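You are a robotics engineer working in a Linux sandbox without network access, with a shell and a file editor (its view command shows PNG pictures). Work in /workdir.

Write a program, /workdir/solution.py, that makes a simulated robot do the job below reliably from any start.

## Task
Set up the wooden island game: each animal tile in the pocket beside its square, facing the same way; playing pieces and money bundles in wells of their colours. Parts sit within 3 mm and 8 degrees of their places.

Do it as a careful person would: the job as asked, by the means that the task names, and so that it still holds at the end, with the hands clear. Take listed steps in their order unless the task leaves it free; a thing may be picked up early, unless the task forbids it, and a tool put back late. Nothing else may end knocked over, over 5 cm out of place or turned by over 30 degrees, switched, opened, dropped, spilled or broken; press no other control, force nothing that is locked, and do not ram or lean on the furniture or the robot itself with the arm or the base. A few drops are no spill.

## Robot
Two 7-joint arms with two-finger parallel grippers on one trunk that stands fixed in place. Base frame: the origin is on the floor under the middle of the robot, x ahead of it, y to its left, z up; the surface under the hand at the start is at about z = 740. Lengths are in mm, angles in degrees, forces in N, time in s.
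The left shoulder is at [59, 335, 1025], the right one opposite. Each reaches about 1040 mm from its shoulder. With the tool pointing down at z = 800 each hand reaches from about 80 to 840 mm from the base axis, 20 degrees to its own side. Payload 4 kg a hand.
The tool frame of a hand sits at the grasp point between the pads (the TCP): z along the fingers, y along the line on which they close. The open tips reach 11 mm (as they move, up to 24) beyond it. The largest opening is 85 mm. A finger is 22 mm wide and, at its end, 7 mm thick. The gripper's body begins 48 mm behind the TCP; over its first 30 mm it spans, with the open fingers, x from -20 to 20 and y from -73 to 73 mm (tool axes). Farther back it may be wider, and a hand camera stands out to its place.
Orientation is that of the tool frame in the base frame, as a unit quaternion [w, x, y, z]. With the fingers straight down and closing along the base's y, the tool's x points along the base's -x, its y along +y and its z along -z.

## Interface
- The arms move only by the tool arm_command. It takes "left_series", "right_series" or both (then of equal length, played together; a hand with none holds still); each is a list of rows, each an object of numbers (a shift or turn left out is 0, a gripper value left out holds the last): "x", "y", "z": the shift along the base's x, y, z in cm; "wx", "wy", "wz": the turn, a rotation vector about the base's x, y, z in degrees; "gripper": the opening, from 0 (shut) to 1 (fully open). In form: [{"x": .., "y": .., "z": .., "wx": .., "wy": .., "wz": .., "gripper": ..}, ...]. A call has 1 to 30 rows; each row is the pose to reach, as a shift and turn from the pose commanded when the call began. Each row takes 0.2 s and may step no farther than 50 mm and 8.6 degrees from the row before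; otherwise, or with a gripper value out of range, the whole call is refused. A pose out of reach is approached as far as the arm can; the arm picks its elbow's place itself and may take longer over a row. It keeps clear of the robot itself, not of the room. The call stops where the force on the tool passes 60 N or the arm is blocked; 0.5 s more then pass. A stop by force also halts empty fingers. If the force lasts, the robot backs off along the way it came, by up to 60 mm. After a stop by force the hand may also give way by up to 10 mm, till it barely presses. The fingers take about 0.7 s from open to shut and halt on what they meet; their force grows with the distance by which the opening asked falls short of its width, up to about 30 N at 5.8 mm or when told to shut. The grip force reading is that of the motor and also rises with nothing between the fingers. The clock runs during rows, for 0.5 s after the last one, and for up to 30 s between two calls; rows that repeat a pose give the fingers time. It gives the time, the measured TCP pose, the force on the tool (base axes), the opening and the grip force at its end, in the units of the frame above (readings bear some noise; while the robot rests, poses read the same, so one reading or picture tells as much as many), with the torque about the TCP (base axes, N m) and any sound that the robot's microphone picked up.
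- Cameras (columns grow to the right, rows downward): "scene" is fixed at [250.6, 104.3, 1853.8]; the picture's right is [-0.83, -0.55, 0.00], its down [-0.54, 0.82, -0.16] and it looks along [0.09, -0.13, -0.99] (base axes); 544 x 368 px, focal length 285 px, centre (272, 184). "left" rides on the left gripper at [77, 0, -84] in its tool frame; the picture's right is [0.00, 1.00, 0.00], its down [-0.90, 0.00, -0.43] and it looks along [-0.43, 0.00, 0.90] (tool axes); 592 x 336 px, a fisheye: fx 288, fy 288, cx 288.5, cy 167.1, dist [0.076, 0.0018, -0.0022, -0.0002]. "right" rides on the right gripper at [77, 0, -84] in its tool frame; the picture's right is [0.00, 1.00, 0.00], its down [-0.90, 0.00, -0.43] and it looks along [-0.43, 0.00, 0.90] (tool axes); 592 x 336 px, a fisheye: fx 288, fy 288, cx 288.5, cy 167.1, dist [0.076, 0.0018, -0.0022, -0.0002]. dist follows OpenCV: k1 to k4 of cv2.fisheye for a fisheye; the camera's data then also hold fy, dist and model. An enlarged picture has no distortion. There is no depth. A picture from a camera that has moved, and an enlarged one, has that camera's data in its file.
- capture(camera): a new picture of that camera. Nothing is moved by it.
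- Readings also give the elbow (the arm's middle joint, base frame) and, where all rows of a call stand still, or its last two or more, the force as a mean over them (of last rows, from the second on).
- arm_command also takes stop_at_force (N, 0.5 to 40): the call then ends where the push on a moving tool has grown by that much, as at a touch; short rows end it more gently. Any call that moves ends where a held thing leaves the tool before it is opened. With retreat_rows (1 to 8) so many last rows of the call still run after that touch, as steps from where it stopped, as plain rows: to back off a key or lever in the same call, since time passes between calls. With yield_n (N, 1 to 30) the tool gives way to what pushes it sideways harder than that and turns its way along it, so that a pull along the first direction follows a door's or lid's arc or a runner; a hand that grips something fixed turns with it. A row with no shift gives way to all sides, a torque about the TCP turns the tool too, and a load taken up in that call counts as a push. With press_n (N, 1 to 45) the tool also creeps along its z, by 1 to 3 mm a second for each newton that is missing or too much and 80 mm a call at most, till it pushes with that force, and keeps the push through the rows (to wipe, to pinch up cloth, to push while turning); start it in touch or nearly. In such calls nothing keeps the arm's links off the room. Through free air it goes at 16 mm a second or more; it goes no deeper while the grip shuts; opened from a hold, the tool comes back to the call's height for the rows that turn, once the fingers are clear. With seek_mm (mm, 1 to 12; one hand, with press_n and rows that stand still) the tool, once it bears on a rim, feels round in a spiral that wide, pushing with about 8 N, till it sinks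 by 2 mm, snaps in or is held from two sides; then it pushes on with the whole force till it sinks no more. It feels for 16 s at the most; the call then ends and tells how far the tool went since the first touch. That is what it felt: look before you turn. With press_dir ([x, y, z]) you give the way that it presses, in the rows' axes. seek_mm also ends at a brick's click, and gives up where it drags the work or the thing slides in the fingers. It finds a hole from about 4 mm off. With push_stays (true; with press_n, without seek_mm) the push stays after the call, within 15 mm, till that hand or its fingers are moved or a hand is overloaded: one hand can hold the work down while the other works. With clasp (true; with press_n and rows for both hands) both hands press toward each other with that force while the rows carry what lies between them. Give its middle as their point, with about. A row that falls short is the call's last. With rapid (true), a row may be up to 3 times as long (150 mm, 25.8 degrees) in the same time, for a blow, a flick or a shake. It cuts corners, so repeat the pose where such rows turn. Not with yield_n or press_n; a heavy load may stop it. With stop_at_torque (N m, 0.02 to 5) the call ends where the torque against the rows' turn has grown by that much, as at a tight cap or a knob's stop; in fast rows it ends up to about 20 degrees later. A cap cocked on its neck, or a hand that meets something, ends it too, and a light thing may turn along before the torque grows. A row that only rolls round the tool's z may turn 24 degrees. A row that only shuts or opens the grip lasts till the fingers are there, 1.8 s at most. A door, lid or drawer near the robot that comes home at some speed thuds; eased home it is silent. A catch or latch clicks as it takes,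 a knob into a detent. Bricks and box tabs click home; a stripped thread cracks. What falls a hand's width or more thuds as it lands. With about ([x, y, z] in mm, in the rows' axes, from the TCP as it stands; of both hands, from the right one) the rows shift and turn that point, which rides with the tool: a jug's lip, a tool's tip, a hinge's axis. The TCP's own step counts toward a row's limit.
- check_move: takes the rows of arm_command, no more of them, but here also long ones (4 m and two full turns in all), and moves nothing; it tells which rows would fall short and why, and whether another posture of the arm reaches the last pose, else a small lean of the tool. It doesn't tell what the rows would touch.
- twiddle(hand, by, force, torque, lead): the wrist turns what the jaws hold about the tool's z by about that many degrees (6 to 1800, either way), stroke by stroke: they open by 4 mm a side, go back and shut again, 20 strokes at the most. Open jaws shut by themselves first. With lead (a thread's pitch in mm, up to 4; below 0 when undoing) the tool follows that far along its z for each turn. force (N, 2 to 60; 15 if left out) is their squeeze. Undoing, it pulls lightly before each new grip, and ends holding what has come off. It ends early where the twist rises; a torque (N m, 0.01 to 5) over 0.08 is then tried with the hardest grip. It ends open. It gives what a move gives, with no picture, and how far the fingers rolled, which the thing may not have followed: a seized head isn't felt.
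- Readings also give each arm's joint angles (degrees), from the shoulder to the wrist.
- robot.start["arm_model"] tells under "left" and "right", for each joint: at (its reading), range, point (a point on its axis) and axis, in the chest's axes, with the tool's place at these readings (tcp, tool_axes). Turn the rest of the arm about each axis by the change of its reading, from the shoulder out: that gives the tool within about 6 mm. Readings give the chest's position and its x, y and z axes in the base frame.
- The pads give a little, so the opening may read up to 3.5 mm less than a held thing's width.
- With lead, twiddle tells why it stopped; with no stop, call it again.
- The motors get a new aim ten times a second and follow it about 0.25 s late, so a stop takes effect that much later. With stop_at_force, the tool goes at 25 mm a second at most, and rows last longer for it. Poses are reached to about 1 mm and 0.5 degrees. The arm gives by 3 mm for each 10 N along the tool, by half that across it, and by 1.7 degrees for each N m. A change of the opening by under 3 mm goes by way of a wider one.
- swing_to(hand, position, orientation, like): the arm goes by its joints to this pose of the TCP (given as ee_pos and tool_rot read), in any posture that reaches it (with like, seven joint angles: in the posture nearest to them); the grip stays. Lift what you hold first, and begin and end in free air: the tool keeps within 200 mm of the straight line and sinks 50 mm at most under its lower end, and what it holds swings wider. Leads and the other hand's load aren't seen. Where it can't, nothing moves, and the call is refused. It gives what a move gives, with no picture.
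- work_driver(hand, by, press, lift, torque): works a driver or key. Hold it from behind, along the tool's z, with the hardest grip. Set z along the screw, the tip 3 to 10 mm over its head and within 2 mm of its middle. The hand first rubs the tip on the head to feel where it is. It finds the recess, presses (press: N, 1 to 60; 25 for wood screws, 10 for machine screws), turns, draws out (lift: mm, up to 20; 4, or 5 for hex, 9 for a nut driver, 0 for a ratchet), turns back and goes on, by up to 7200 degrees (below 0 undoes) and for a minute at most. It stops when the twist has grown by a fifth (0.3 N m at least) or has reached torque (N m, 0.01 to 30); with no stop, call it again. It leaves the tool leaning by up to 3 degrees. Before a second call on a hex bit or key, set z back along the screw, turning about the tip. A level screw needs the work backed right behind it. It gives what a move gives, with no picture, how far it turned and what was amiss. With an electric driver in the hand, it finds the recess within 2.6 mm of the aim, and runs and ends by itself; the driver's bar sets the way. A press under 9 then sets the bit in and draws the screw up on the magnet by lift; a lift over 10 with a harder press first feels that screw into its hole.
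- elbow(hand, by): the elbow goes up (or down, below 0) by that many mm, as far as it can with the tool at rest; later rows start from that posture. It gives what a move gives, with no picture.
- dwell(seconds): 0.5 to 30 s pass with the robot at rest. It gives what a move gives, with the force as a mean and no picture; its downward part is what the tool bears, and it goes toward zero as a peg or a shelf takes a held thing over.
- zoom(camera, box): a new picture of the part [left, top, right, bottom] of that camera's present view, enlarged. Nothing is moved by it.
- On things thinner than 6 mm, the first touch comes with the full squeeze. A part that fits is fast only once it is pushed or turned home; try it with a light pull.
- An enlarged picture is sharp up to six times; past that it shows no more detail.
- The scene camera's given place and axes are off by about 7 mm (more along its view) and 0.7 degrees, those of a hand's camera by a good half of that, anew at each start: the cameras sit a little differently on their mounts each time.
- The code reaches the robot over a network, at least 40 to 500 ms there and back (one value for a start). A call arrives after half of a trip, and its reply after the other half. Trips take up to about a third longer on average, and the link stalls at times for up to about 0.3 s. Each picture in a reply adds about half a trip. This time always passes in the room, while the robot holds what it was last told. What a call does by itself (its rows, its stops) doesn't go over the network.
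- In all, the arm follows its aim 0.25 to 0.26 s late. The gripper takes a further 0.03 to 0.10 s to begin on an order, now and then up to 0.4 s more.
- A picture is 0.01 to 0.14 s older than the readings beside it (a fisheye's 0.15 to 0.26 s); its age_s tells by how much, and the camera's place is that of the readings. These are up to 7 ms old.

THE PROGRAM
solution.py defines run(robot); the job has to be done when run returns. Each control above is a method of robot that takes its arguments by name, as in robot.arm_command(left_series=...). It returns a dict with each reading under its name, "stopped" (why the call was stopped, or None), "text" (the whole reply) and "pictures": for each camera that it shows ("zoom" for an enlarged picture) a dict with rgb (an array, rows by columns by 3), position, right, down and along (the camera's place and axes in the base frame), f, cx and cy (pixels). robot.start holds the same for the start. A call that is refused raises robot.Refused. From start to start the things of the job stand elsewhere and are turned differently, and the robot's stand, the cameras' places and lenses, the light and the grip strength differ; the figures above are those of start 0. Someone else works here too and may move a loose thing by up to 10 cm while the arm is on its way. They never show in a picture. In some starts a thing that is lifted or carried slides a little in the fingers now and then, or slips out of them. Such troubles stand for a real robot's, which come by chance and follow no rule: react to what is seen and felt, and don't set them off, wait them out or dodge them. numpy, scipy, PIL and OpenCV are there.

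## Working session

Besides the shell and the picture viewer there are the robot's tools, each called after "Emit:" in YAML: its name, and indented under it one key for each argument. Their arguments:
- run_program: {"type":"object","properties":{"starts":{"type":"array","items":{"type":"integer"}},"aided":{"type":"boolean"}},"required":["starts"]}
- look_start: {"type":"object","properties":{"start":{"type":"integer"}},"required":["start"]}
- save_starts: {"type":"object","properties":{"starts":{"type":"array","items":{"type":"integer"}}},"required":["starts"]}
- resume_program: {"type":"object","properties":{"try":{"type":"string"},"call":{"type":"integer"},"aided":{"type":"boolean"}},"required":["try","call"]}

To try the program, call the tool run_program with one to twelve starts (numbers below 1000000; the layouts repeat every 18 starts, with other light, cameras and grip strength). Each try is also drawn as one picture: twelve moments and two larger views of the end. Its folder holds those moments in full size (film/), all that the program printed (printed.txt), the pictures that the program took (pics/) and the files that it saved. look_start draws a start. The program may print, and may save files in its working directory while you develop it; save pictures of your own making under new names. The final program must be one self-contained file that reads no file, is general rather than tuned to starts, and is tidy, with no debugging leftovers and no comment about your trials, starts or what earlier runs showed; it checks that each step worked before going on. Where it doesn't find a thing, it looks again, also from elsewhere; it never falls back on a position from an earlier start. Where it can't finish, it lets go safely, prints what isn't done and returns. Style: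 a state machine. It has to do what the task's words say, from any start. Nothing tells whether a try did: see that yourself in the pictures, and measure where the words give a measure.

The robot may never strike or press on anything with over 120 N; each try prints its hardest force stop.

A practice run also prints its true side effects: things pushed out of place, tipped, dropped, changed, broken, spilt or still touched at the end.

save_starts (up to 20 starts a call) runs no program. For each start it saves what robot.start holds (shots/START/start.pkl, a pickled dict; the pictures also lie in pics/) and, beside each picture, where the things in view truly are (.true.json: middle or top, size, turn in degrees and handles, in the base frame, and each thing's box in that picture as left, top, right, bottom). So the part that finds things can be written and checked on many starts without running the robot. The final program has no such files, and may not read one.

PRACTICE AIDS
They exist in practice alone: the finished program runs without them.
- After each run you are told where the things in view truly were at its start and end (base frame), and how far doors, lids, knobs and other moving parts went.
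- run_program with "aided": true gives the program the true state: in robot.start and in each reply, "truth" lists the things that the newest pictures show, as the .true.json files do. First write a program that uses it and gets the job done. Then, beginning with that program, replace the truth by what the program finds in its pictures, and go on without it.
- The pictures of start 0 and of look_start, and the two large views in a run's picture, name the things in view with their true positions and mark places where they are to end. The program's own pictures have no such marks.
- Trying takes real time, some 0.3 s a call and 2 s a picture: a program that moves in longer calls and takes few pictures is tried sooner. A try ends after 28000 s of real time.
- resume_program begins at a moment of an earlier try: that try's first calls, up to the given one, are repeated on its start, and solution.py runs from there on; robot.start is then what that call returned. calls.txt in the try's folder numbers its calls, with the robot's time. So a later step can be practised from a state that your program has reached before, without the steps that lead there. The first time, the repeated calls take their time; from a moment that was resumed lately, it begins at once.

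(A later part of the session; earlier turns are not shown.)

```bash
cd /workdir; ls; wc -l src/*.py dev/*.py; cat mk.sh; cat src/a_model.py
```

```text
dev
mk.sh
pics
runs
shots
solution.py
src
start0
   222 src/a_model.py
   425 src/b_vision.py
   219 src/c_find.py
   176 src/d_arm.py
   345 src/e_plan.py
   414 src/f_job.py
    30 dev/cam.py
     6 dev/ed.py
    39 dev/lg.py
    14 dev/meas.py
    35 dev/sfm.py
    78 dev/shim.py
    31 dev/t1.py
    13 dev/t2.py
    49 dev/t3.py
    17 dev/t4.py
    15 dev/t5.py
     6 dev/t6.py
     6 dev/t7.py
    19 dev/t8.py
    23 dev/t9.py
     6 dev/v1.py
    37 dev/x1.py
    34 dev/x2.py
    34 dev/x3.py
    24 dev/x4.py
    72 dev/xbase.py
  2389 total
#!/bin/sh
# usage: mk.sh [extra dev files]
cd /workdir; cat src/a_model.py src/b_vision.py src/c_find.py src/d_arm.py src/e_plan.py src/f_job.py "$@" > solution.py; python3 -c "import solution"; rm -rf __pycache__
"""Set up the wooden island game.

The hand cameras are calibrated on the board's print. Then every tile, playing piece and money
bundle is looked at, gripped, measured in the fingers, set into its place and looked at again.
The job runs as a state machine (class Job). Lengths are in mm and angles in degrees; a pose
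is a 4 x 4 matrix in the base frame.
"""
import copy
import functools
import itertools
from dataclasses import dataclass, replace

import cv2
import numpy as np
from scipy import fft
from scipy.optimize import least_squares
from scipy.spatial.transform import Rotation

# ---------------------------------------------------------------------------------- geometry

UP = np.array([0.0, 0.0, 1.0])


def shift(x=0.0, y=0.0, z=0.0):
    pose = np.eye(4)
    pose[:3, 3] = x, y, z
    return pose


def turn(x=0.0, y=0.0, z=0.0):
    """The turn by a rotation vector in degrees."""
    pose = np.eye(4)
    pose[:3, :3] = cv2.Rodrigues(np.radians([float(x), float(y), float(z)]))[0]
    return pose


def twist(six):
    return shift(*six[:3]) @ turn(*six[3:])


def untwist(pose):
    return np.r_[pose[:3, 3], Rotation.from_matrix(pose[:3, :3]).as_rotvec(degrees=True)]


def inverse(pose):
    result = np.eye(4)
    result[:3, :3] = pose[:3, :3].T
    result[:3, 3] = -pose[:3, :3].T @ pose[:3, 3]
    return result


def apply(pose, points):
    return np.asarray(points, float) @ pose[:3, :3].T + pose[:3, 3]


def unit(vectors):
    return vectors / (np.linalg.norm(vectors, axis=-1, keepdims=True) + 1e-12)


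def wrap(angle):
    return (angle + 180.0) % 360.0 - 180.0


def bearing(vector):
    return float(np.degrees(np.arctan2(vector[1], vector[0])))


def angle_between(a, b):
    return float(np.degrees(np.arccos(np.clip(unit(a) @ unit(b), -1.0, 1.0))))


def flat_distance(a, b):
    return float(np.hypot(a[0] - b[0], a[1] - b[1]))


def level_pose(x, y, z, yaw=0.0):
    return shift(x, y, z) @ turn(z=yaw)


def box_corners(low, high):
    return np.array(list(itertools.product(*zip(low, high))), float)


def ring(count):
    angles = (np.arange(count) + 0.5) * 2 * np.pi / count
    return np.c_[np.cos(angles), np.sin(angles)]


# ---------------------------------------------------------------------------------- the game
# The board's frame lies in the middle of its top face, x across it and y along it. A part's frame
# lies in its middle; z points out of its printed face (or to a piece's head), and x to the top of
# a tile's picture or to a bundle's band.

TABLE_GUESS = 740.0
BOARD = (320.0, 440.0, 16.0)
TRAY = (364.0, 150.0, 9.0)
BIN = (302.0, 226.0, 48.0)
HEAP = 40.0  # how far what is in a bin may stand over its rim
RECESS = 4.0
SIZE = {"tile": (54.0, 40.0, 13.0), "piece": (18.0, 18.0, 41.0), "bundle": (72.0, 36.0, 16.0)}
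TILE_LABEL, SQUARE_LABEL, POCKET_TO_SQUARE = (46.7, 33.0), (41.3, 34.8), 54.7
FRAME, POCKET_TO_FRAME, MONEY_FRAME, RING = (110.0, 49.3), 24.0, (83.0, 47.3), 17.1
BAND, MEDALLION = (24.7, 33.3), (16.9, 11.3)
FACE = {"tile": (44, 31), "bundle": (68, 33)}  # the part of a printed face that is compared
FOOT, NECK, HEAD = (9.0, -9.2), (4.3, 6.5), (7.2, 13.3)  # a piece's radii, with their heights
WOOD, SEA, SAND, WHITE = (200, 160, 110), (130, 170, 195), (225, 200, 155), (250, 240, 220)

# name: place on the board (x, y, facing) and the colour that is printed around it
PLACES = {
    "orange carp tile": (-125, -70, 0, (237, 131, 72)),
    "green turtle tile": (-125, -8, 0, (95, 158, 96)),
    "blue whale tile": (-125, 54, 0, (90, 115, 182)),
    "purple squid tile": (-125, 116, 0, (134, 98, 162)),
    "pink moth tile": (-125, 178, 0, (232, 150, 165)),
    "grey heron tile": (0, -185, 90, (150, 145, 142)),
    "black hen tile": (0, 185, -90, (75, 72, 72)),
    "yellow fish tile": (125, -178, 180, (231, 189, 59)),
    "teal starfish tile": (125, -116, 180, (76, 140, 138)),
    "red beetle tile": (125, -54, 180, (205, 83, 78)),
    "beige crab tile": (125, 8, 180, (208, 180, 144)),
    "brown snail tile": (125, 70, 180, (133, 96, 75)),
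    "blue playing piece": (-129, -185, 0, (80, 110, 190)),
    "green playing piece": (-129, -141, 0, (100, 164, 101)),
    "yellow playing piece": (-85, -185, 0, (250, 212, 77)),
    "red playing piece": (-85, -141, 0, (208, 91, 84)),
    "green money bundle": (0, -81, 0, (152, 193, 154)),
    "pink money bundle": (0, -27, 0, (234, 167, 191)),
    "purple money bundle": (0, 27, 0, (173, 147, 205)),
    "blue money bundle": (0, 81, 0, (160, 176, 220)),
}

# name: hue and its tolerance, least and greatest saturation (under white light)
PAINT = {
    "blue playing piece": (222, 20, 0.38, 1.0),
    "green playing piece": (112, 50, 0.33, 1.0),
    "yellow playing piece": (49, 11, 0.64, 1.0),
    "red playing piece": (1, 15, 0.56, 1.0),
    "green money bundle": (135, 32, 0.13, 0.6),
    "pink money bundle": (325, 22, 0.16, 0.7),
    "purple money bundle": (266, 21, 0.18, 0.7),
    "blue money bundle": (222, 20, 0.22, 0.7),
}


def kind_of(name):
    return name.split()[-1]


def names_of(kind):
    return [name for name in PLACES if kind_of(name) == kind]


def size_of(name):
    return np.array(SIZE[kind_of(name)])


def corners_of(name, margin=0.0):
    half = size_of(name) / 2 + margin
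    return box_corners(-half, half)


def solids_of(name, pose, margin=0.0):
    """Sets of points whose hulls together hold a part."""
    if kind_of(name) != "piece":
        return [apply(pose, corners_of(name, margin))]
    disc = lambda radius, z: np.c_[(radius + margin) * ring(16), np.full(16, z)]
    head = [disc(HEAD[0] * np.cos(angle), HEAD[1] + (HEAD[0] + margin) * np.sin(angle))
            for angle in np.radians([-60, -30, 0, 30, 60, 90])]
    body = [disc(FOOT[0], -SIZE["piece"][2] / 2), disc(*FOOT), disc(*NECK)]
    return [apply(pose, np.vstack(body)), apply(pose, np.vstack(head))]


def place_on_board(name):
    """The middle of a part's recess, level with the board's top."""
    x, y, facing, _ = PLACES[name]
    return level_pose(x, y, 0.0, facing)


def seat_on_board(name):
    """The pose of a part that sits in its recess."""
    return place_on_board(name) @ shift(z=size_of(name)[2] / 2 - RECESS)


def square_on_board(name):
    return place_on_board(name) @ shift(x=POCKET_TO_SQUARE)


# The gripper, in the tool frame: its fingertips' reach and the boxes that hold it.

def tip_reach(gap):
    return float(np.interp(gap, [0, 18, 30, 40, 50, 60, 72, 85],
                           [24.0, 24.1, 23.5, 22.6, 21.0, 18.8, 15.4, 10.8]))


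def finger_boxes(gap):
    tip, inner = tip_reach(gap), gap / 2
    finger = [((-11, inner, tip - 38), (11, inner + 7.5, tip)),
              ((-8, inner, tip - 38), (8, inner + 10, tip - 4)),
              ((-9, inner, tip - 38), (9, inner + 13, tip - 11)),
              ((-14, inner, tip - 50), (14, inner + 22, tip - 34)),
              ((-20, inner - 3, -70), (20, inner + 32, tip - 42)),
              ((-14, 0, -92), (14, min(75, inner + 43), tip - 62))]
    other = [((low[0], -high[1], low[2]), (high[0], -low[1], high[2])) for low, high in finger]
    return finger + other + [((-20, -30, -80), (20, 30, -48))]


WRIST_BOXES = [((-39, -43, -145), (39, 43, -78)), ((-48, -50, -360), (70, 50, -143)),
               ((62, -17, -118), (102, 17, -76))]


def box_surface(low, high, step):
    axes = [np.linspace(a, b, int((b - a) / step) + 2) for a, b in zip(low, high)]
    points = np.array(list(itertools.product(*axes)))
    return points[(np.isclose(points, low) | np.isclose(points, high)).any(1)]


@functools.lru_cache(maxsize=None)
def hand_points(gap):
    return np.vstack([box_surface(*box, 8.0) for box in finger_boxes(gap)]
                     + [box_surface(*box, 22.0) for box in WRIST_BOXES])
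```

```bash
cd /workdir; cat src/b_vision.py
```

```text
# ---------------------------------------------------------------------------------- pictures

class View:
    """An undistorted picture of a hand's camera, with the poses of the camera and the tool."""

    def __init__(self, picture, tool, gap, mount, white):
        axes = np.column_stack([picture["right"], picture["down"], picture["along"]])
        self.given = shift(*picture["position"])
        self.given[:3, :3] = Rotation.from_matrix(axes).as_matrix()
        self.raw, self.tool, self.gap = picture["rgb"], tool, gap
        self.f = float(picture["f"])
        self.centre = np.array([picture["cx"], picture["cy"]], float) - 0.5
        self.correct(mount, white)

    def correct(self, mount, white):
        """Allow for the camera's place on its mount and for its colour cast, and mask the fingers."""
        self.pose = self.given @ mount
        self.rgb = cv2.GaussianBlur(np.float32(self.raw / white), (0, 0), 0.6)
        self.log = np.log(self.rgb + 6.0)
        self.clear = np.zeros(self.rgb.shape[:2], np.float32)
        self.clear[2:-2, 2:-2] = 1.0
        for low, high in finger_boxes(self.gap):
            self.paint(self.clear, apply(self.tool, box_corners(np.subtract(low, 0.7), np.add(high, 0.7))), 0)

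    @property
    def eye(self):
        return self.pose[:3, 3]

    def project(self, points):
        local = (np.asarray(points, float) - self.eye) @ self.pose[:3, :3]
        return self.centre + self.f * local[..., :2] / np.maximum(local[..., 2:], 5.0)

    def on_plane(self, pixels, z):
        """Where the rays through these pixels meet the level z."""
        flat = (np.asarray(pixels, float) - self.centre) / self.f
        rays = flat @ self.pose[:3, :2].T + self.pose[:3, 2]
        return self.eye + rays * (z - self.eye[2]) / np.minimum(rays[..., 2:], -1e-3)

    def aim_on(self, z):
        """The point of the level z that lies in the middle of the picture."""
        return self.on_plane(np.array(self.clear.shape[::-1]) / 2, z)

    def scale_at(self, point):
        """Pixels per mm."""
        return self.f / max(float((point - self.eye) @ self.pose[:3, 2]), 5.0)

    def sample(self, image, pixels):
        grid = np.float32(pixels).reshape(len(pixels), -1, 2)
        values = cv2.remap(image, grid, None, cv2.INTER_LINEAR)
        return values.reshape(pixels.shape[:-1] + image.shape[2:])

    def paint(self, image, points, value):
        """Fill the outline of these points in space."""
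        hull = cv2.convexHull(np.int32(np.round(self.project(points).clip(-4e3, 4e3) * 16)))
        cv2.fillConvexPoly(image, hull, value, shift=4)

    def without(self, solids):
        """This view with the outlines of some solids masked."""
        rest = copy.copy(self)
        rest.clear = self.clear.copy()
        for points in solids:
            self.paint(rest.clear, points, 0)
        return rest

    def shows(self, points):
        """The share of these points that is in plain sight."""
        return float(self.sample(self.clear, self.project(points)).mean())

    def patch(self, pose, size, shape, image=None):
        """The rectangle of this size about the pose, seen square on; rows run along its x."""
        x, y = np.meshgrid(*[((np.arange(n) + 0.5) / n - 0.5) * side for n, side in zip(shape, size)],
                           indexing="ij")
        pixels = self.project(apply(pose, np.stack([x, y, 0 * x], -1)))
        image = self.log if image is None else image
        shrink = self.scale_at(pose[:3, 3]) * size[0] / shape[0]
        if shrink > 1.3:
            image = cv2.GaussianBlur(image, (0, 0), 0.4 * shrink)
        return self.sample(image, pixels)

    def around(self, pose, radius):
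        """The picture's part around a pose, shrunk to about a pixel a mm, for fast patches."""
        zoom = min(1.0, 1.0 / self.scale_at(pose[:3, 3]))
        side = int(2 * radius * self.scale_at(pose[:3, 3]) * zoom) + 2
        part = copy.copy(self)
        part.f, part.centre = self.f * zoom, (self.centre - self.project(pose[:3, 3])) * zoom + side / 2
        warp = np.c_[np.eye(2) * zoom, part.centre - self.centre * zoom]
        part.log = cv2.warpAffine(cv2.GaussianBlur(self.log, (0, 0), 0.4 / zoom), warp, (side, side),
                                  borderMode=cv2.BORDER_REPLICATE)
        return part

    def painted(self, name):
        """The mask of the pixels that have this part's colour."""
        return has_paint(self.rgb, name) & (self.clear > 0)


def has_paint(rgb, name, slack=0.0):
    hue, tolerance, least, most = PAINT[name]
    hsv = cv2.cvtColor(np.float32(rgb), cv2.COLOR_RGB2HSV)
    return ((np.abs(wrap(hsv[..., 0] - hue)) < tolerance * (1 + slack)) & (hsv[..., 2] > 14)
            & (hsv[..., 1] > least * (1 - slack)) & (hsv[..., 1] <= most * (1 + slack)))


# ---------------------------------------------------------------------------------- edge models

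@dataclass
class Edges:
    """Points on edges, with the way along them and out of them; sign 1 is lighter inside."""
    points: np.ndarray
    along: np.ndarray
    out: np.ndarray
    sign: np.ndarray

    def __add__(self, other):
        return Edges(*[np.concatenate(pair) for pair in zip(vars(self).values(), vars(other).values())])

    def __getitem__(self, keep):
        return Edges(*[values[keep] for values in vars(self).values()])

    def moved(self, pose):
        rotation = pose[:3, :3].T
        return Edges(apply(pose, self.points), self.along @ rotation, self.out @ rotation, self.sign)


def flat_edges(points, out, sign):
    lift = lambda flat: np.c_[flat, np.zeros(len(flat))]
    return Edges(lift(points), np.cross(UP, lift(out)), lift(out), np.full(len(points), sign))


def rectangle(size, sign=0, step=2.0, corner=2.5):
    points, out = [], []
    for axis, side in itertools.product((0, 1), (-1, 1)):
        half = size[1 - axis] / 2 - corner
        for position in np.linspace(-half, half, int(2 * half / step) + 2):
            points.append(np.roll([side * size[axis] / 2, position], axis))
            out.append(np.roll([side, 0.0], axis))
    return flat_edges(np.array(points), np.array(out), sign)


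def circle(radius, sign=0, count=32):
    return flat_edges(radius * ring(count), ring(count), sign)


def board_edges():
    parts = []
    for name in PLACES:
        place = place_on_board(name)
        if kind_of(name) == "tile":
            parts.append(rectangle(SQUARE_LABEL, 1, 3.0).moved(square_on_board(name)))
            parts.append(rectangle(FRAME, 0, 4.0).moved(place @ shift(x=POCKET_TO_FRAME)))
        elif kind_of(name) == "piece":
            parts.append(circle(RING, -1).moved(place))
        else:
            parts.append(rectangle(MONEY_FRAME, 0, 4.0).moved(place))
    return sum(parts[1:], parts[0])


def bundle_edges():
    length, width, height = SIZE["bundle"]
    band = rectangle((BAND[1] - BAND[0], width), 1, 1.5, 1.5).moved(shift(x=np.mean(BAND)))
    band = band[(band.out[:, 0] > 0.5) | ((band.out[:, 0] < -0.5) & (np.abs(band.points[:, 1]) > 9.5))]
    medallion = circle(MEDALLION[1], 1, 48).moved(shift(x=MEDALLION[0]))
    medallion = medallion[medallion.points[:, 0] < BAND[0] - 1.5]
    return (rectangle((length, width), 0, 2.5, 1.5) + band + medallion).moved(shift(z=height / 2))


BOARD_EDGES = board_edges()
FACE_EDGES = {"tile": rectangle(TILE_LABEL, 1, 1.5).moved(shift(z=SIZE["tile"][2] / 2)),
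              "bundle": bundle_edges()}


def piece_solids(pose, eye):
    """Points whose two outlines are those of a piece's body and of its head."""
    disc = lambda radius, z: np.c_[radius * ring(24), np.full(24, z)]
    body = np.vstack([disc(FOOT[0], -SIZE["piece"][2] / 2), disc(*FOOT), disc(*NECK)])
    middle = apply(pose, [0, 0, HEAD[1]])
    sight = unit(eye - middle)
    side = unit(np.cross(sight, [0.6, 0.8, 0.0]))
    return apply(pose, body), middle + HEAD[0] * ring(24) @ np.array([side, np.cross(sight, side)])


def piece_edges(view, pose, floor=0.0):
    """A piece's outline above the floor as this view sees it, in the piece's frame."""
    eye = apply(inverse(pose), view.eye)
    sight = unit(eye - [0, 0, HEAD[1]])
    side = unit(np.cross(sight, [0.6, 0.8, 0.0]))
    out = ring(48) @ np.array([side, np.cross(sight, side)])
    lean = HEAD[0] / np.linalg.norm(eye - [0, 0, HEAD[1]])
    points = [0, 0, HEAD[1]] + HEAD[0] * (out * np.sqrt(1 - lean ** 2) + sight * lean)
    edges = Edges(points, np.cross(sight, out), out, np.zeros(48))
    bottom = (FOOT[0], -SIZE["piece"][2] / 2)
    for radius, z in (bottom, FOOT):
        edges = edges + circle(radius, 0, 60).moved(shift(z=z))
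    for (r0, z0), (r1, z1) in ((bottom, FOOT), (FOOT, NECK)):
        slope = (r0 - r1) / (z1 - z0)
        cosine = (r0 - slope * (eye[2] - z0)) / np.hypot(eye[0], eye[1])
        for way in (-1, 1) if abs(cosine) < 1 else ():
            angle = np.arctan2(eye[1], eye[0]) + way * np.arccos(cosine)
            radial = np.array([np.cos(angle), np.sin(angle), 0.0])
            start, end = r0 * radial + z0 * UP, r1 * radial + z1 * UP
            points = np.linspace(start, end, 14)[1:-1]
            edges = edges + Edges(points, np.tile(unit(end - start), (12, 1)),
                                  np.tile(radial, (12, 1)), np.zeros(12))
    pixels = view.project(apply(pose, edges.points))
    keep = apply(pose, edges.points)[:, 2] > floor
    for solid in piece_solids(pose, view.eye):
        hull = cv2.convexHull(np.float32(view.project(solid)))
        keep &= [cv2.pointPolygonTest(hull, pixel.tolist(), True) < 0.08 * view.scale_at(pose[:3, 3])
                 for pixel in pixels]
    return edges[keep]


@dataclass
class Fit:
    """A fitted pose; support is the share of the model's visible edges that the picture bears out."""
    pose: np.ndarray
    support: float = 0.0
    seen: float = 0.0
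    matches: tuple = ()


def find_edges(view, pose, edges, reach):
    """For each model point, the strongest edge within reach (pixels) across it."""
    edges = edges.moved(pose)
    pixels = view.project(edges.points)
    along = unit(view.project(edges.points + 0.1 * edges.along) - pixels)
    across = along[:, ::-1] * [1, -1]
    across *= np.sign(np.sum(across * (view.project(edges.points + 0.1 * edges.out) - pixels), 1))[:, None]
    steps = np.arange(-np.ceil(reach) - 1, np.ceil(reach) + 1.1, 0.5)
    line = pixels[:, None] + steps[:, None] * across[:, None]
    colours = sum(view.sample(view.rgb, line + k * along[:, None]) for k in (-1, 0, 1)) / 3
    change = (colours[:, :-2] - colours[:, 2:]) / (colours.mean(1, keepdims=True) + 12.0)
    signed = change * edges.sign[:, None, None]
    strength = np.where(edges.sign[:, None] == 0, np.linalg.norm(change, axis=2),
                        signed.max(2) + signed.mean(2))
    steps = steps[1:-1]
    inner = strength[:, 1:-1]
    peaks = np.where((inner >= strength[:, :-2]) & (inner > strength[:, 2:]), inner, 0.0)
    best = np.argmax(np.minimum(peaks, 0.2 + 0.3 * peaks) * np.exp(-0.7 * (steps[1:-1] / reach) ** 2), 1) + 1
    rows = np.arange(len(best))
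    before, peak, after = (strength[rows, best + k] for k in (-1, 0, 1))
    offset = steps[best] + 0.25 * (before - after) / np.minimum(before - 2 * peak + after, -1e-6)
    visible = view.sample(view.clear, line).min(1) > 0.99
    found = visible & (peaks[rows, best - 1] > 0.035)
    return np.sum(across * pixels, 1) + np.where(found, offset, 0.0), across, found, visible


def fit_edges(view, pose, model, leeway, reaches, tolerance=0.25):
    """Refine a pose on the picture's edges. Leeway: how far it may go along and about its axes."""
    stiffness = 1.0 / np.maximum(np.array(leeway, float), 1e-3) ** 2
    gone = np.zeros(6)
    for reach_mm in reaches:
        edges = model(view, pose) if callable(model) else model
        reach = max(1.5, reach_mm * view.scale_at(pose[:3, 3]))
        if len(edges.points) < 12:
            return Fit(pose)
        target, across, found, visible = find_edges(view, pose, edges, reach)
        if found.sum() < 12:
            return Fit(pose)
        measure = lambda at: np.sum(across * view.project(apply(at, edges.points)), 1)
        for width in (reach, 0.5 * reach, 0.3 * reach, 0.2 * reach):
            now = measure(pose)
            slopes = np.column_stack([(measure(pose @ twist(step)) - now) / 0.01 for step in 0.01 * np.eye(6)])
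            weight = found / (1 + ((target - now) / max(width, 0.4)) ** 2) ** 2
            step = np.linalg.solve(slopes.T * weight @ slopes + np.diag(stiffness),
                                   slopes.T * weight @ (target - now) - stiffness * gone)
            pose, gone = pose @ twist(step), gone + step
    good = found & (np.abs(target - measure(pose)) < max(0.6, tolerance * view.scale_at(pose[:3, 3])))
    return Fit(pose, good.sum() / visible.sum(), visible.mean(), (edges.points[good], across[good], target[good]))


def search_pose(view, guesses, edges, spread, colour=None, count=3000):
    """Try random poses about the guesses, in narrowing rounds; gives the one that fits best."""
    random = np.random.default_rng(0)
    edges = edges[::max(1, len(edges.points) // 70)]
    poses, spread = np.array(guesses), np.array(spread, float)
    for gap in (2.6, 2.0, 1.4, 0.9, 0.6):
        twists = random.normal(size=(count, 6)) * spread
        twists[:len(poses)] = 0.0
        steps = np.tile(np.eye(4), (count, 1, 1))
        steps[:, :3, :3] = Rotation.from_rotvec(twists[:, 3:], degrees=True).as_matrix()
        steps[:, :3, 3] = twists[:, :3]
        poses = poses[np.arange(count) % len(poses)] @ steps
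        gap = max(gap, 1.0 / view.scale_at(poses[0, :3, 3]))
        inner, outer = (view.project((edges.points + way * gap * edges.out) @ poses[:, :3, :3].transpose(0, 2, 1)
                                     + poses[:, None, :3, 3]) for way in (-1, 1))
        change = view.sample(view.log, inner) - view.sample(view.log, outer)
        plain = np.minimum(np.linalg.norm(change, axis=2) / 0.3, 1.0)
        if colour is not None:
            plain *= view.sample(colour, inner)
        signed = change * edges.sign[:, None]
        score = np.where(edges.sign == 0, plain, np.clip((signed.max(2) + signed.mean(2)) / 0.4, -0.5, 1.0))
        clear = view.sample(view.clear, inner) * view.sample(view.clear, outer)
        poses = poses[np.argsort(-np.mean(score * clear + 0.3 * (1 - clear), 1))[:count // 100]]
        spread *= 0.55
    return poses[0]


# ---------------------------------------------------------------------------------- the board

def draw_board(scale):
    """The board's print, roughly; rows run along its x."""
    image = np.full((int(BOARD[0] * scale), int(BOARD[1] * scale), 3), WOOD, np.uint8)

    def fill(pose, outline, colour):
        points = apply(pose, np.c_[outline, np.zeros(len(outline))])[:, :2] + np.array(BOARD[:2]) / 2
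        cv2.fillConvexPoly(image, np.int32((points[:, ::-1] * scale - 0.5) * 16), colour, cv2.LINE_AA, 4)

    oblong = lambda size: np.array([[1, 1], [1, -1], [-1, -1], [-1, 1]]) * size[:2] / 2
    fill(shift(), oblong((310, 430)), SEA)
    fill(shift(), oblong((190, 306)), SAND)
    fill(shift(-100.5, -163), oblong((106, 100)), WHITE)
    for name, (*_, colour) in PLACES.items():
        place = place_on_board(name)
        if kind_of(name) == "tile":
            fill(place @ shift(x=POCKET_TO_FRAME), oblong(FRAME), colour)
            fill(place, oblong(SIZE["tile"]), WOOD)
            fill(square_on_board(name), oblong(SQUARE_LABEL), WHITE)
            fill(square_on_board(name), 11 * ring(12), colour)
        elif kind_of(name) == "piece":
            fill(place, RING * ring(24), colour)
            fill(place, FOOT[0] * ring(24), WOOD)
        else:
            fill(place, oblong(MONEY_FRAME), colour)
    return image


def detail(log, sigma):
    """A picture without its shading."""
    return log - cv2.GaussianBlur(log, (0, 0), sigma)


def mosaic(views, middle, size, scale):
    """The views blended on the level of this pose, and the mask of what they cover."""
    shape = np.int32(np.array(size) * scale)
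    total, weights = 0.0, 1e-6
    for view in views:
        weight = view.patch(middle, size, shape, cv2.distanceTransform(np.uint8(view.clear), cv2.DIST_L2, 3))
        total = total + view.patch(middle, size, shape) * weight[..., None] ** 2
        weights = weights + weight[..., None] ** 2
    return np.float32(total / weights), weights[..., 0] > 9


def spot_board(views, middle, size, yaws):
    """The best match of the board's print within an area, and how good it is."""
    scale = 0.25
    log, seen = mosaic(views, middle, size, scale)
    shape = np.array(seen.shape)
    area = detail(log, 4) * cv2.erode(np.uint8(seen), np.ones((9, 9)))[..., None]
    drawing = detail(np.log(cv2.resize(draw_board(1.0), None, fx=scale, fy=scale,
                                       interpolation=cv2.INTER_AREA) + np.float32(6)), 4)
    side = int(np.hypot(*drawing.shape[:2]))
    best = (0.0, middle)
    for yaw in yaws:
        warp = cv2.getRotationMatrix2D((np.array(drawing.shape[1::-1]) - 1) / 2, yaw, 1)
        warp[:, 2] += (side - np.array(drawing.shape[1::-1])) / 2
        scores = cv2.matchTemplate(area, cv2.warpAffine(drawing, warp, (side, side)), cv2.TM_CCORR_NORMED)
        _, score, _, (column, row) = cv2.minMaxLoc(scores)
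        if score > best[0]:
            x, y = (np.array([row, column]) + (side - shape) / 2) / scale
            best = (score, middle @ level_pose(x, y, 0.0, yaw))
    return best


def fit_board(view, guess, loose=False):
    """The board's pose near a guess, or None. A loose fit also finds its height and tilt."""
    edges = BOARD_EDGES[view.sample(view.clear, view.project(apply(guess, BOARD_EDGES.points))) > 0.99]
    if len(edges.points) < 40:
        return None
    pivot = shift(*edges.points.mean(0))
    edges, pose = edges.moved(inverse(pivot)), guess @ pivot
    leeway = (9, 9, 9, 2, 2, 3) if loose else (5, 5, 0.3, 0.03, 0.03, 2)
    for spread in [(3, 3, 3, 0.5, 0.5, 1.2)] if loose else [None, (5, 5, 0, 0, 0, 1.5)]:
        start = search_pose(view, [pose], edges, spread) if spread else pose
        fit = fit_edges(view, start, edges, leeway, (2.2, 1.2, 0.9), 0.6)
        if fit.support > 0.72:
            frames = fit_edges(view, fit.pose, edges[edges.sign <= 0], np.minimum(leeway, 0.3), (0.8,), 0.6)
            best = frames if frames.support > 0.6 else fit
            points, across, target = best.matches
            return Fit(best.pose @ inverse(pivot), fit.support, fit.seen, (apply(pivot, points), across, target))
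    return None


def calibrate(*cameras):
    """The cameras' true places on their mounts, the board's pose and the error in pixels.

    Each camera comes as a list of its views of the board, each with its fit.
    """
    def errors(values):
        board, mounts, parts = level_pose(*values[:4]), values[4:].reshape(-1, 6), []
        for mount, sightings in zip(mounts, cameras):
            for view, fit in sightings:
                points, across, target = fit.matches
                view.pose = view.given @ twist(mount)
                parts.append(np.sum(across * view.project(apply(board, points)), 1) - target)
        return np.concatenate(parts + list(mounts / [5, 5, 5, 0.5, 0.5, 0.5]))

    first = cameras[0][0][1].pose
    start = np.r_[first[:3, 3], bearing(first[:3, 0]), np.zeros(6 * len(cameras))]
    values = least_squares(errors, start, loss="soft_l1").x
    return [twist(mount) for mount in values[4:].reshape(-1, 6)], level_pose(*values[:4]), np.std(errors(values))


def white_of(sightings, board):
    """The camera's colour cast, from the white corners of the board's squares."""
    corners = np.array([[x, y, 0.0] for x in (-18.0, 18.0) for y in (-14.5, 14.5)])
    points = np.vstack([apply(board @ square_on_board(name), corners) for name in names_of("tile")])
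    colours = np.vstack([view.sample(view.rgb, view.project(points))[view.sample(view.clear, view.project(points)) > 0.99]
                         for view, _ in sightings])
    colours = colours[np.argsort(colours.max(1))[:max(8, np.sum(colours.max(1) < 250))]]
    return np.median(colours / colours.mean(1, keepdims=True), 0) / [1.03, 1.01, 0.96]


def read_squares(views, board):
    """Each animal's picture, as the board's squares show it."""
    faces = {}
    outline = rectangle(np.add(SQUARE_LABEL, 4), step=6).points
    size = np.multiply(FACE["tile"], SQUARE_LABEL) / TILE_LABEL
    for name in names_of("tile"):
        square = board @ square_on_board(name)
        seen = [view.patch(square, size, FACE["tile"]) for view in views if view.shows(apply(square, outline)) > 0.999]
        if seen:
            faces[name] = np.median([face - face.mean((0, 1)) for face in seen], 0)
    return faces
```

```bash
cd /workdir; cat src/c_find.py
```

```text
# ---------------------------------------------------------------------------------- finding things

def find_outlines(views, middle, area, size, dark_inside):
    """Level rectangles of this size at the height of middle, with how plainly each shows."""
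    scale = 0.5
    log, seen = mosaic(views, middle, area, scale)
    rows, columns = np.int32(np.round(np.array(size[:2]) * scale / 2))
    centre = (np.array(log.shape[1::-1]) - 1) / 2
    found = []
    for yaw in range(-30, 31, 2):
        warp = cv2.getRotationMatrix2D(centre, -yaw, 1)
        turned, known = (cv2.warpAffine(image, warp, log.shape[1::-1]) for image in (log, np.float32(seen)))
        known = cv2.erode(known, np.ones((5, 5)))
        sides = []
        for (axis, half, window), way in itertools.product(((0, rows, (2 * columns - 16, 1)),
                                                            (1, columns, (1, 2 * rows - 16))), (-1, 1)):
            change = np.roll(turned, -way, axis) - np.roll(turned, way, axis)
            strength = change.mean(2) if dark_inside else np.linalg.norm(change, axis=2)
            strength = cv2.dilate(np.clip(strength / 0.3, 0, 1), np.ones((2, 2))) * known
            sides.append(np.roll(cv2.blur(strength, window), -way * half, axis))
        scores = cv2.GaussianBlur(np.prod(np.array(sides) + 0.1, 0) ** 0.25 - 0.1, (0, 0), 0.8)
        for _ in range(3):
            _, score, _, peak = cv2.minMaxLoc(scores)
            y, x = (peak - centre - 0.5) / scale
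            found.append((score, middle @ turn(z=yaw) @ shift(x, y)))
            cv2.circle(scores, peak, int(2 * columns), 0.0, -1)
    kept = []
    for score, pose in sorted(found, key=lambda item: -item[0]):
        if all(flat_distance(pose[:3, 3], other[:3, 3]) > size[1] for _, other in kept):
            kept.append((score, pose))
    return kept


def whitened(log):
    """A coarse picture, taken relative to the brightest that lies near each pixel."""
    return log - cv2.GaussianBlur(cv2.dilate(log.mean(2), np.ones((7, 7))), (0, 0), 2)[..., None]


def face_spots(view, faces, height):
    """Names and level poses at this height where the view looks like one of the faces, the likeliest first."""
    scale = 0.4
    corners = view.on_plane(box_corners((0, 0), view.clear.shape[::-1]), height)
    middle = shift(*view.aim_on(height))
    side = 16 * int(1 + scale * min(380.0, np.linalg.norm(corners - middle[:3, 3], axis=1).max()) / 8)
    size, centre = np.full(2, side / scale), np.full(2, (side - 1) / 2)
    area = cv2.GaussianBlur(whitened(view.patch(middle, size, (side, side))), (0, 0), 0.5)
    seen = cv2.erode(view.patch(middle, size, (side, side), view.clear), np.ones((7, 7))) > 0.99
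    small = [cv2.resize(face, None, fx=scale, fy=scale, interpolation=cv2.INTER_AREA) for face in faces.values()]
    small = np.array([cv2.GaussianBlur(whitened(face), (0, 0), 0.8) for face in small])
    window = small.shape[2:0:-1]
    small = unit((small - small.mean((1, 2), keepdims=True)).reshape(len(small), -1)).reshape(small.shape)
    spectra = np.conj(fft.rfft2(small.transpose(3, 0, 1, 2), (side, side)))
    best, winners = np.zeros((side, side), np.float32), np.zeros((side, side, 2), int)
    for yaw in range(0, 360, 12):
        warp = cv2.getRotationMatrix2D(centre, -yaw, 1)
        turned = cv2.warpAffine(area, warp, (side, side))
        mean, square = (cv2.blur(image, window, anchor=(0, 0)) for image in (turned, turned ** 2))
        scores = fft.irfft2(np.sum(spectra * fft.rfft2(turned.transpose(2, 0, 1))[:, None], 0))
        scores /= np.sqrt(((square - mean ** 2).sum(2) + 0.004) * np.prod(window))
        warp[:, 2] -= (np.array(window) - 1) / 2
        scores, index = (cv2.warpAffine(np.float32(image), warp, (side, side), flags=cv2.WARP_INVERSE_MAP)
                         for image in (scores.max(0), scores.argmax(0)))
        better = seen & (scores > best)
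        best[better], winners[better, 0], winners[better, 1] = scores[better], index[better], yaw
    peaks = np.argwhere((best >= cv2.dilate(best, np.ones((11, 11)))) & (best > 0.66))
    return [(list(faces)[winners[row, column, 0]],
             middle @ level_pose(*([row, column] - centre) / scale, 0.0, winners[row, column, 1]))
            for row, column in sorted(peaks, key=lambda peak: -best[tuple(peak)])]


def face_seen(view, name, pose):
    """The picture on the face of a tile or bundle that has this pose."""
    return view.patch(pose @ shift(z=size_of(name)[2] / 2), FACE[kind_of(name)], FACE[kind_of(name)])


def emblem(face, blur=0.8):
    """A face without its shading and at an even contrast, as a unit vector for comparing."""
    face = cv2.GaussianBlur(face, (0, 0), blur) - cv2.GaussianBlur(face, (0, 0), 2 * blur)
    power = cv2.GaussianBlur((face ** 2).sum(2), (0, 0), 3 * blur)
    return unit((face / np.sqrt(power + 0.3 * power.mean() + 1e-9)[..., None]).ravel())


def tint(face):
    """A face's colours without their brightness, as a unit vector for comparing."""
    face = cv2.GaussianBlur(face - face.mean(2, keepdims=True), (0, 0), 1.5)
    return unit((face - face.mean((0, 1))).ravel())


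def match_face(view, name, face, pose, leeway):
    """The pose near by at which the view looks most like the face."""
    crop, gone, stiffness = view.around(pose, 70.0), np.zeros(6), 0.002 / np.array(leeway) ** 2
    grid = np.indices(face.shape[:2]).reshape(2, -1).T - (np.array(face.shape[:2]) - 1) / 2
    points = np.c_[grid, np.full(len(grid), size_of(name)[2] / 2)]
    motions = np.concatenate([np.broadcast_to(np.eye(3), (len(grid), 3, 3)),
                              np.radians(np.cross(np.eye(3), points[:, None]))], 1)
    for blur in (2.2, 1.3, 0.8):
        goal = emblem(face, blur)
        for _ in range(8):
            now, sight = emblem(face_seen(crop, name, pose), blur), points - apply(inverse(pose), view.eye)
            flow = motions[..., :2] - motions[..., 2:] * (sight[:, :2] / sight[:, 2:])[:, None]
            rise = np.stack(np.gradient((now + goal).reshape(face.shape) / 2, axis=(0, 1)), -1).reshape(-1, 3, 2)
            slopes = (rise @ flow.transpose(0, 2, 1)).reshape(-1, 6)
            step = np.linalg.solve(slopes.T @ slopes + np.diag(stiffness), slopes.T @ (goal - now) - stiffness * gone)
            pose, gone = pose @ twist(step), gone + step
            if np.abs(step).max() < 0.05 * blur:
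                break
    return pose


def fit_face(view, name, face, guess, leeway=(9, 9, 9, 15, 15, 15)):
    """The tile or bundle with this face near a guess, or None; its support is its likeness."""
    pose, edges = match_face(view, name, face, guess, leeway), FACE_EDGES[kind_of(name)]
    fit = Fit(pose, 1.0, view.shows(apply(pose, edges.points)))
    if kind_of(name) == "tile":
        fit = fit_edges(view, pose, edges, np.minimum(leeway, 5), (1.2, 0.8, 0.5))
    likeness = float(emblem(face_seen(view, name, fit.pose)) @ emblem(face))
    return replace(fit, support=likeness) if fit.support > 0.6 and fit.seen > 0.5 and likeness > 0.62 else None


def find_faces(view, faces, height, decoys=()):
    """The face-up parts of one kind, by name, with their faces near this height; decoys are points to skip."""
    found, tried = {}, []
    for name, spot in face_spots(view, faces, height):
        if name in found and found[name].support > 0.85 or tried.count(name) > 2 or len(tried) > 16:
            continue
        if all(flat_distance(view.on_plane(view.project(decoy), height), spot[:3, 3]) > 12 for decoy in decoys):
            tried.append(name)
            fit = fit_face(view, name, faces[name], spot @ shift(z=-size_of(name)[2] / 2))
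            if fit:
                seen = face_seen(view, name, fit.pose)
                fit.support, name = max((float(emblem(seen) @ emblem(face) + tint(seen) @ tint(face)) / 2, name)
                                        for name, face in faces.items())
                if fit.support > found.get(name, Fit(None, 0.7)).support:
                    found[name] = fit
    return found


def blobs(mask, scale, thin, areas):
    """Masks of the patches that are wider than thin (mm) and within the areas (square mm)."""
    disc = cv2.getStructuringElement(cv2.MORPH_ELLIPSE, (int(thin * scale) | 1,) * 2)
    count, labels, stats, _ = cv2.connectedComponentsWithStats(cv2.morphologyEx(np.uint8(mask), cv2.MORPH_OPEN, disc))
    order = sorted(range(1, count), key=lambda index: -stats[index, 4])
    return [labels == index for index in order if areas[0] < stats[index, 4] / scale ** 2 < areas[1]][:4]


def has_ground(view, name, pose):
    """Whether a bundle at this pose shows the ground colour of the one with this name."""
    ground = rectangle((54, 26), step=4).moved(shift(-6, 0, SIZE["bundle"][2] / 2)).points
    colour = cv2.dilate(np.float32(has_paint(view.rgb, name, 0.25)), np.ones((3, 3)))
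    return view.sample(colour, view.project(apply(pose, ground))).mean() > 0.6


def find_bundle(view, name, explained, height):
    """The face-up bundle of this name, by colour and outline, or None. Explained masks other things."""
    scale = view.scale_at(view.aim_on(height))
    disc = cv2.getStructuringElement(cv2.MORPH_ELLIPSE, (int(5 * scale) | 1,) * 2)
    mask = cv2.morphologyEx(np.uint8(view.painted(name) & ~explained), cv2.MORPH_CLOSE, disc)
    colour = cv2.dilate(np.float32(has_paint(view.rgb, name, 0.25)), np.ones((3, 3)))
    edges, fits = FACE_EDGES["bundle"], []
    for blob, way in itertools.product(blobs(mask, scale, 10, (600, 6000)), (0, 180)):
        points = view.on_plane(np.argwhere(blob)[:, ::-1], height)
        yaw = bearing(np.linalg.eigh(np.cov(points[:, :2].T))[1][:, 1])
        guess = level_pose(*points.mean(0), yaw + way) @ shift(8, 0, -SIZE["bundle"][2] / 2)
        pose = search_pose(view, [guess], edges, (6, 3.5, 6, 7, 5, 7), colour)
        fit = fit_edges(view, pose, edges, (9, 9, 20, 12, 12, 12), (1.2, 0.8, 0.5))
        if fit.support > 0.72 and fit.seen > 0.6 and has_ground(view, name, fit.pose):
            fits.append(fit)
    return max(fits, key=lambda fit: fit.support, default=None)


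def piece_match(view, pose, evidence):
    """How well a piece's silhouette agrees with the evidence: 1 its colour, -1 not, 0 unknown."""
    solids = piece_solids(pose, view.eye)
    pixels = view.project(np.vstack(solids))
    low = np.int32(np.clip(pixels.min(0) - 1, 0, evidence.shape[::-1]))
    high = np.int32(np.clip(pixels.max(0) + 2, 0, evidence.shape[::-1]))
    if (high - low).min() < 3:
        return -1.0
    shape = np.zeros((high - low)[::-1], np.uint8)
    for solid in solids:
        cv2.fillConvexPoly(shape, cv2.convexHull(np.int32((view.project(solid) - low) * 16)), 1, shift=4)
    return float(np.sum(evidence[low[1]:high[1], low[0]:high[0]] * shape))


def fit_piece(view, name, guesses, explained, leeway, floor=0.0):
    """The piece near the best of the guesses, or None; its support also counts its colour."""
    doubtful = has_paint(view.rgb, name, 0.3)
    evidence = np.float32(np.where(view.painted(name), 1.0 - 0.8 * explained, view.clear * (0.7 * doubtful - 1)))
    guess = max(guesses, key=lambda pose: piece_match(view, pose, evidence))
    fit = fit_edges(view, guess, functools.partial(piece_edges, floor=floor), leeway, (2.5, 1.5, 0.8, 0.5))
    agreement = piece_match(view, fit.pose, evidence) / max(piece_match(view, fit.pose, np.abs(evidence)), 1.0)
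    if fit.support < 0.45 or fit.seen < 0.2 or agreement < 0.45:
        return None
    fit.support = (fit.support + agreement) / 2
    return fit


def find_piece(view, name, explained, floors, height):
    """The piece of this name, standing or lying, or None. Floors gives the levels near a point."""
    scale = view.scale_at(view.aim_on(height))
    disc = cv2.getStructuringElement(cv2.MORPH_ELLIPSE, (int(3 * scale) | 1,) * 2)
    mask = cv2.morphologyEx(np.uint8(view.painted(name) & ~explained), cv2.MORPH_CLOSE, disc)
    best, best_score = None, 0.55
    for blob in blobs(mask, scale, 5, (90, 1300)):
        pixel = np.argwhere(blob).mean(0)[::-1]
        for floor in floors(view.on_plane(pixel, height), 16):
            standing = [shift(*view.on_plane(pixel, floor + 20.5)) @ shift(x, y)
                        for x in range(-6, 7, 3) for y in range(-6, 7, 3)]
            lying = [level_pose(*view.on_plane(pixel, floor + 8.5), yaw) @ turn(y=90) @ shift(z=2)
                     for yaw in range(0, 360, 10)]
            for guesses, leeway, reach in ((standing, (9, 9, 0.05, 0.05, 0.05, 0), 3), (lying, (0.5, 9, 9, 15, 2, 0), 14)):
                fit = fit_piece(view, name, guesses, explained, leeway)
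                if fit and floor in floors(fit.pose[:3, 3], reach):
                    score = fit.support * min(1.0, piece_match(view, fit.pose, np.float32(blob)) / blob.sum()) ** 2
                    if score > best_score:
                        best, best_score = fit, score
    return best
```

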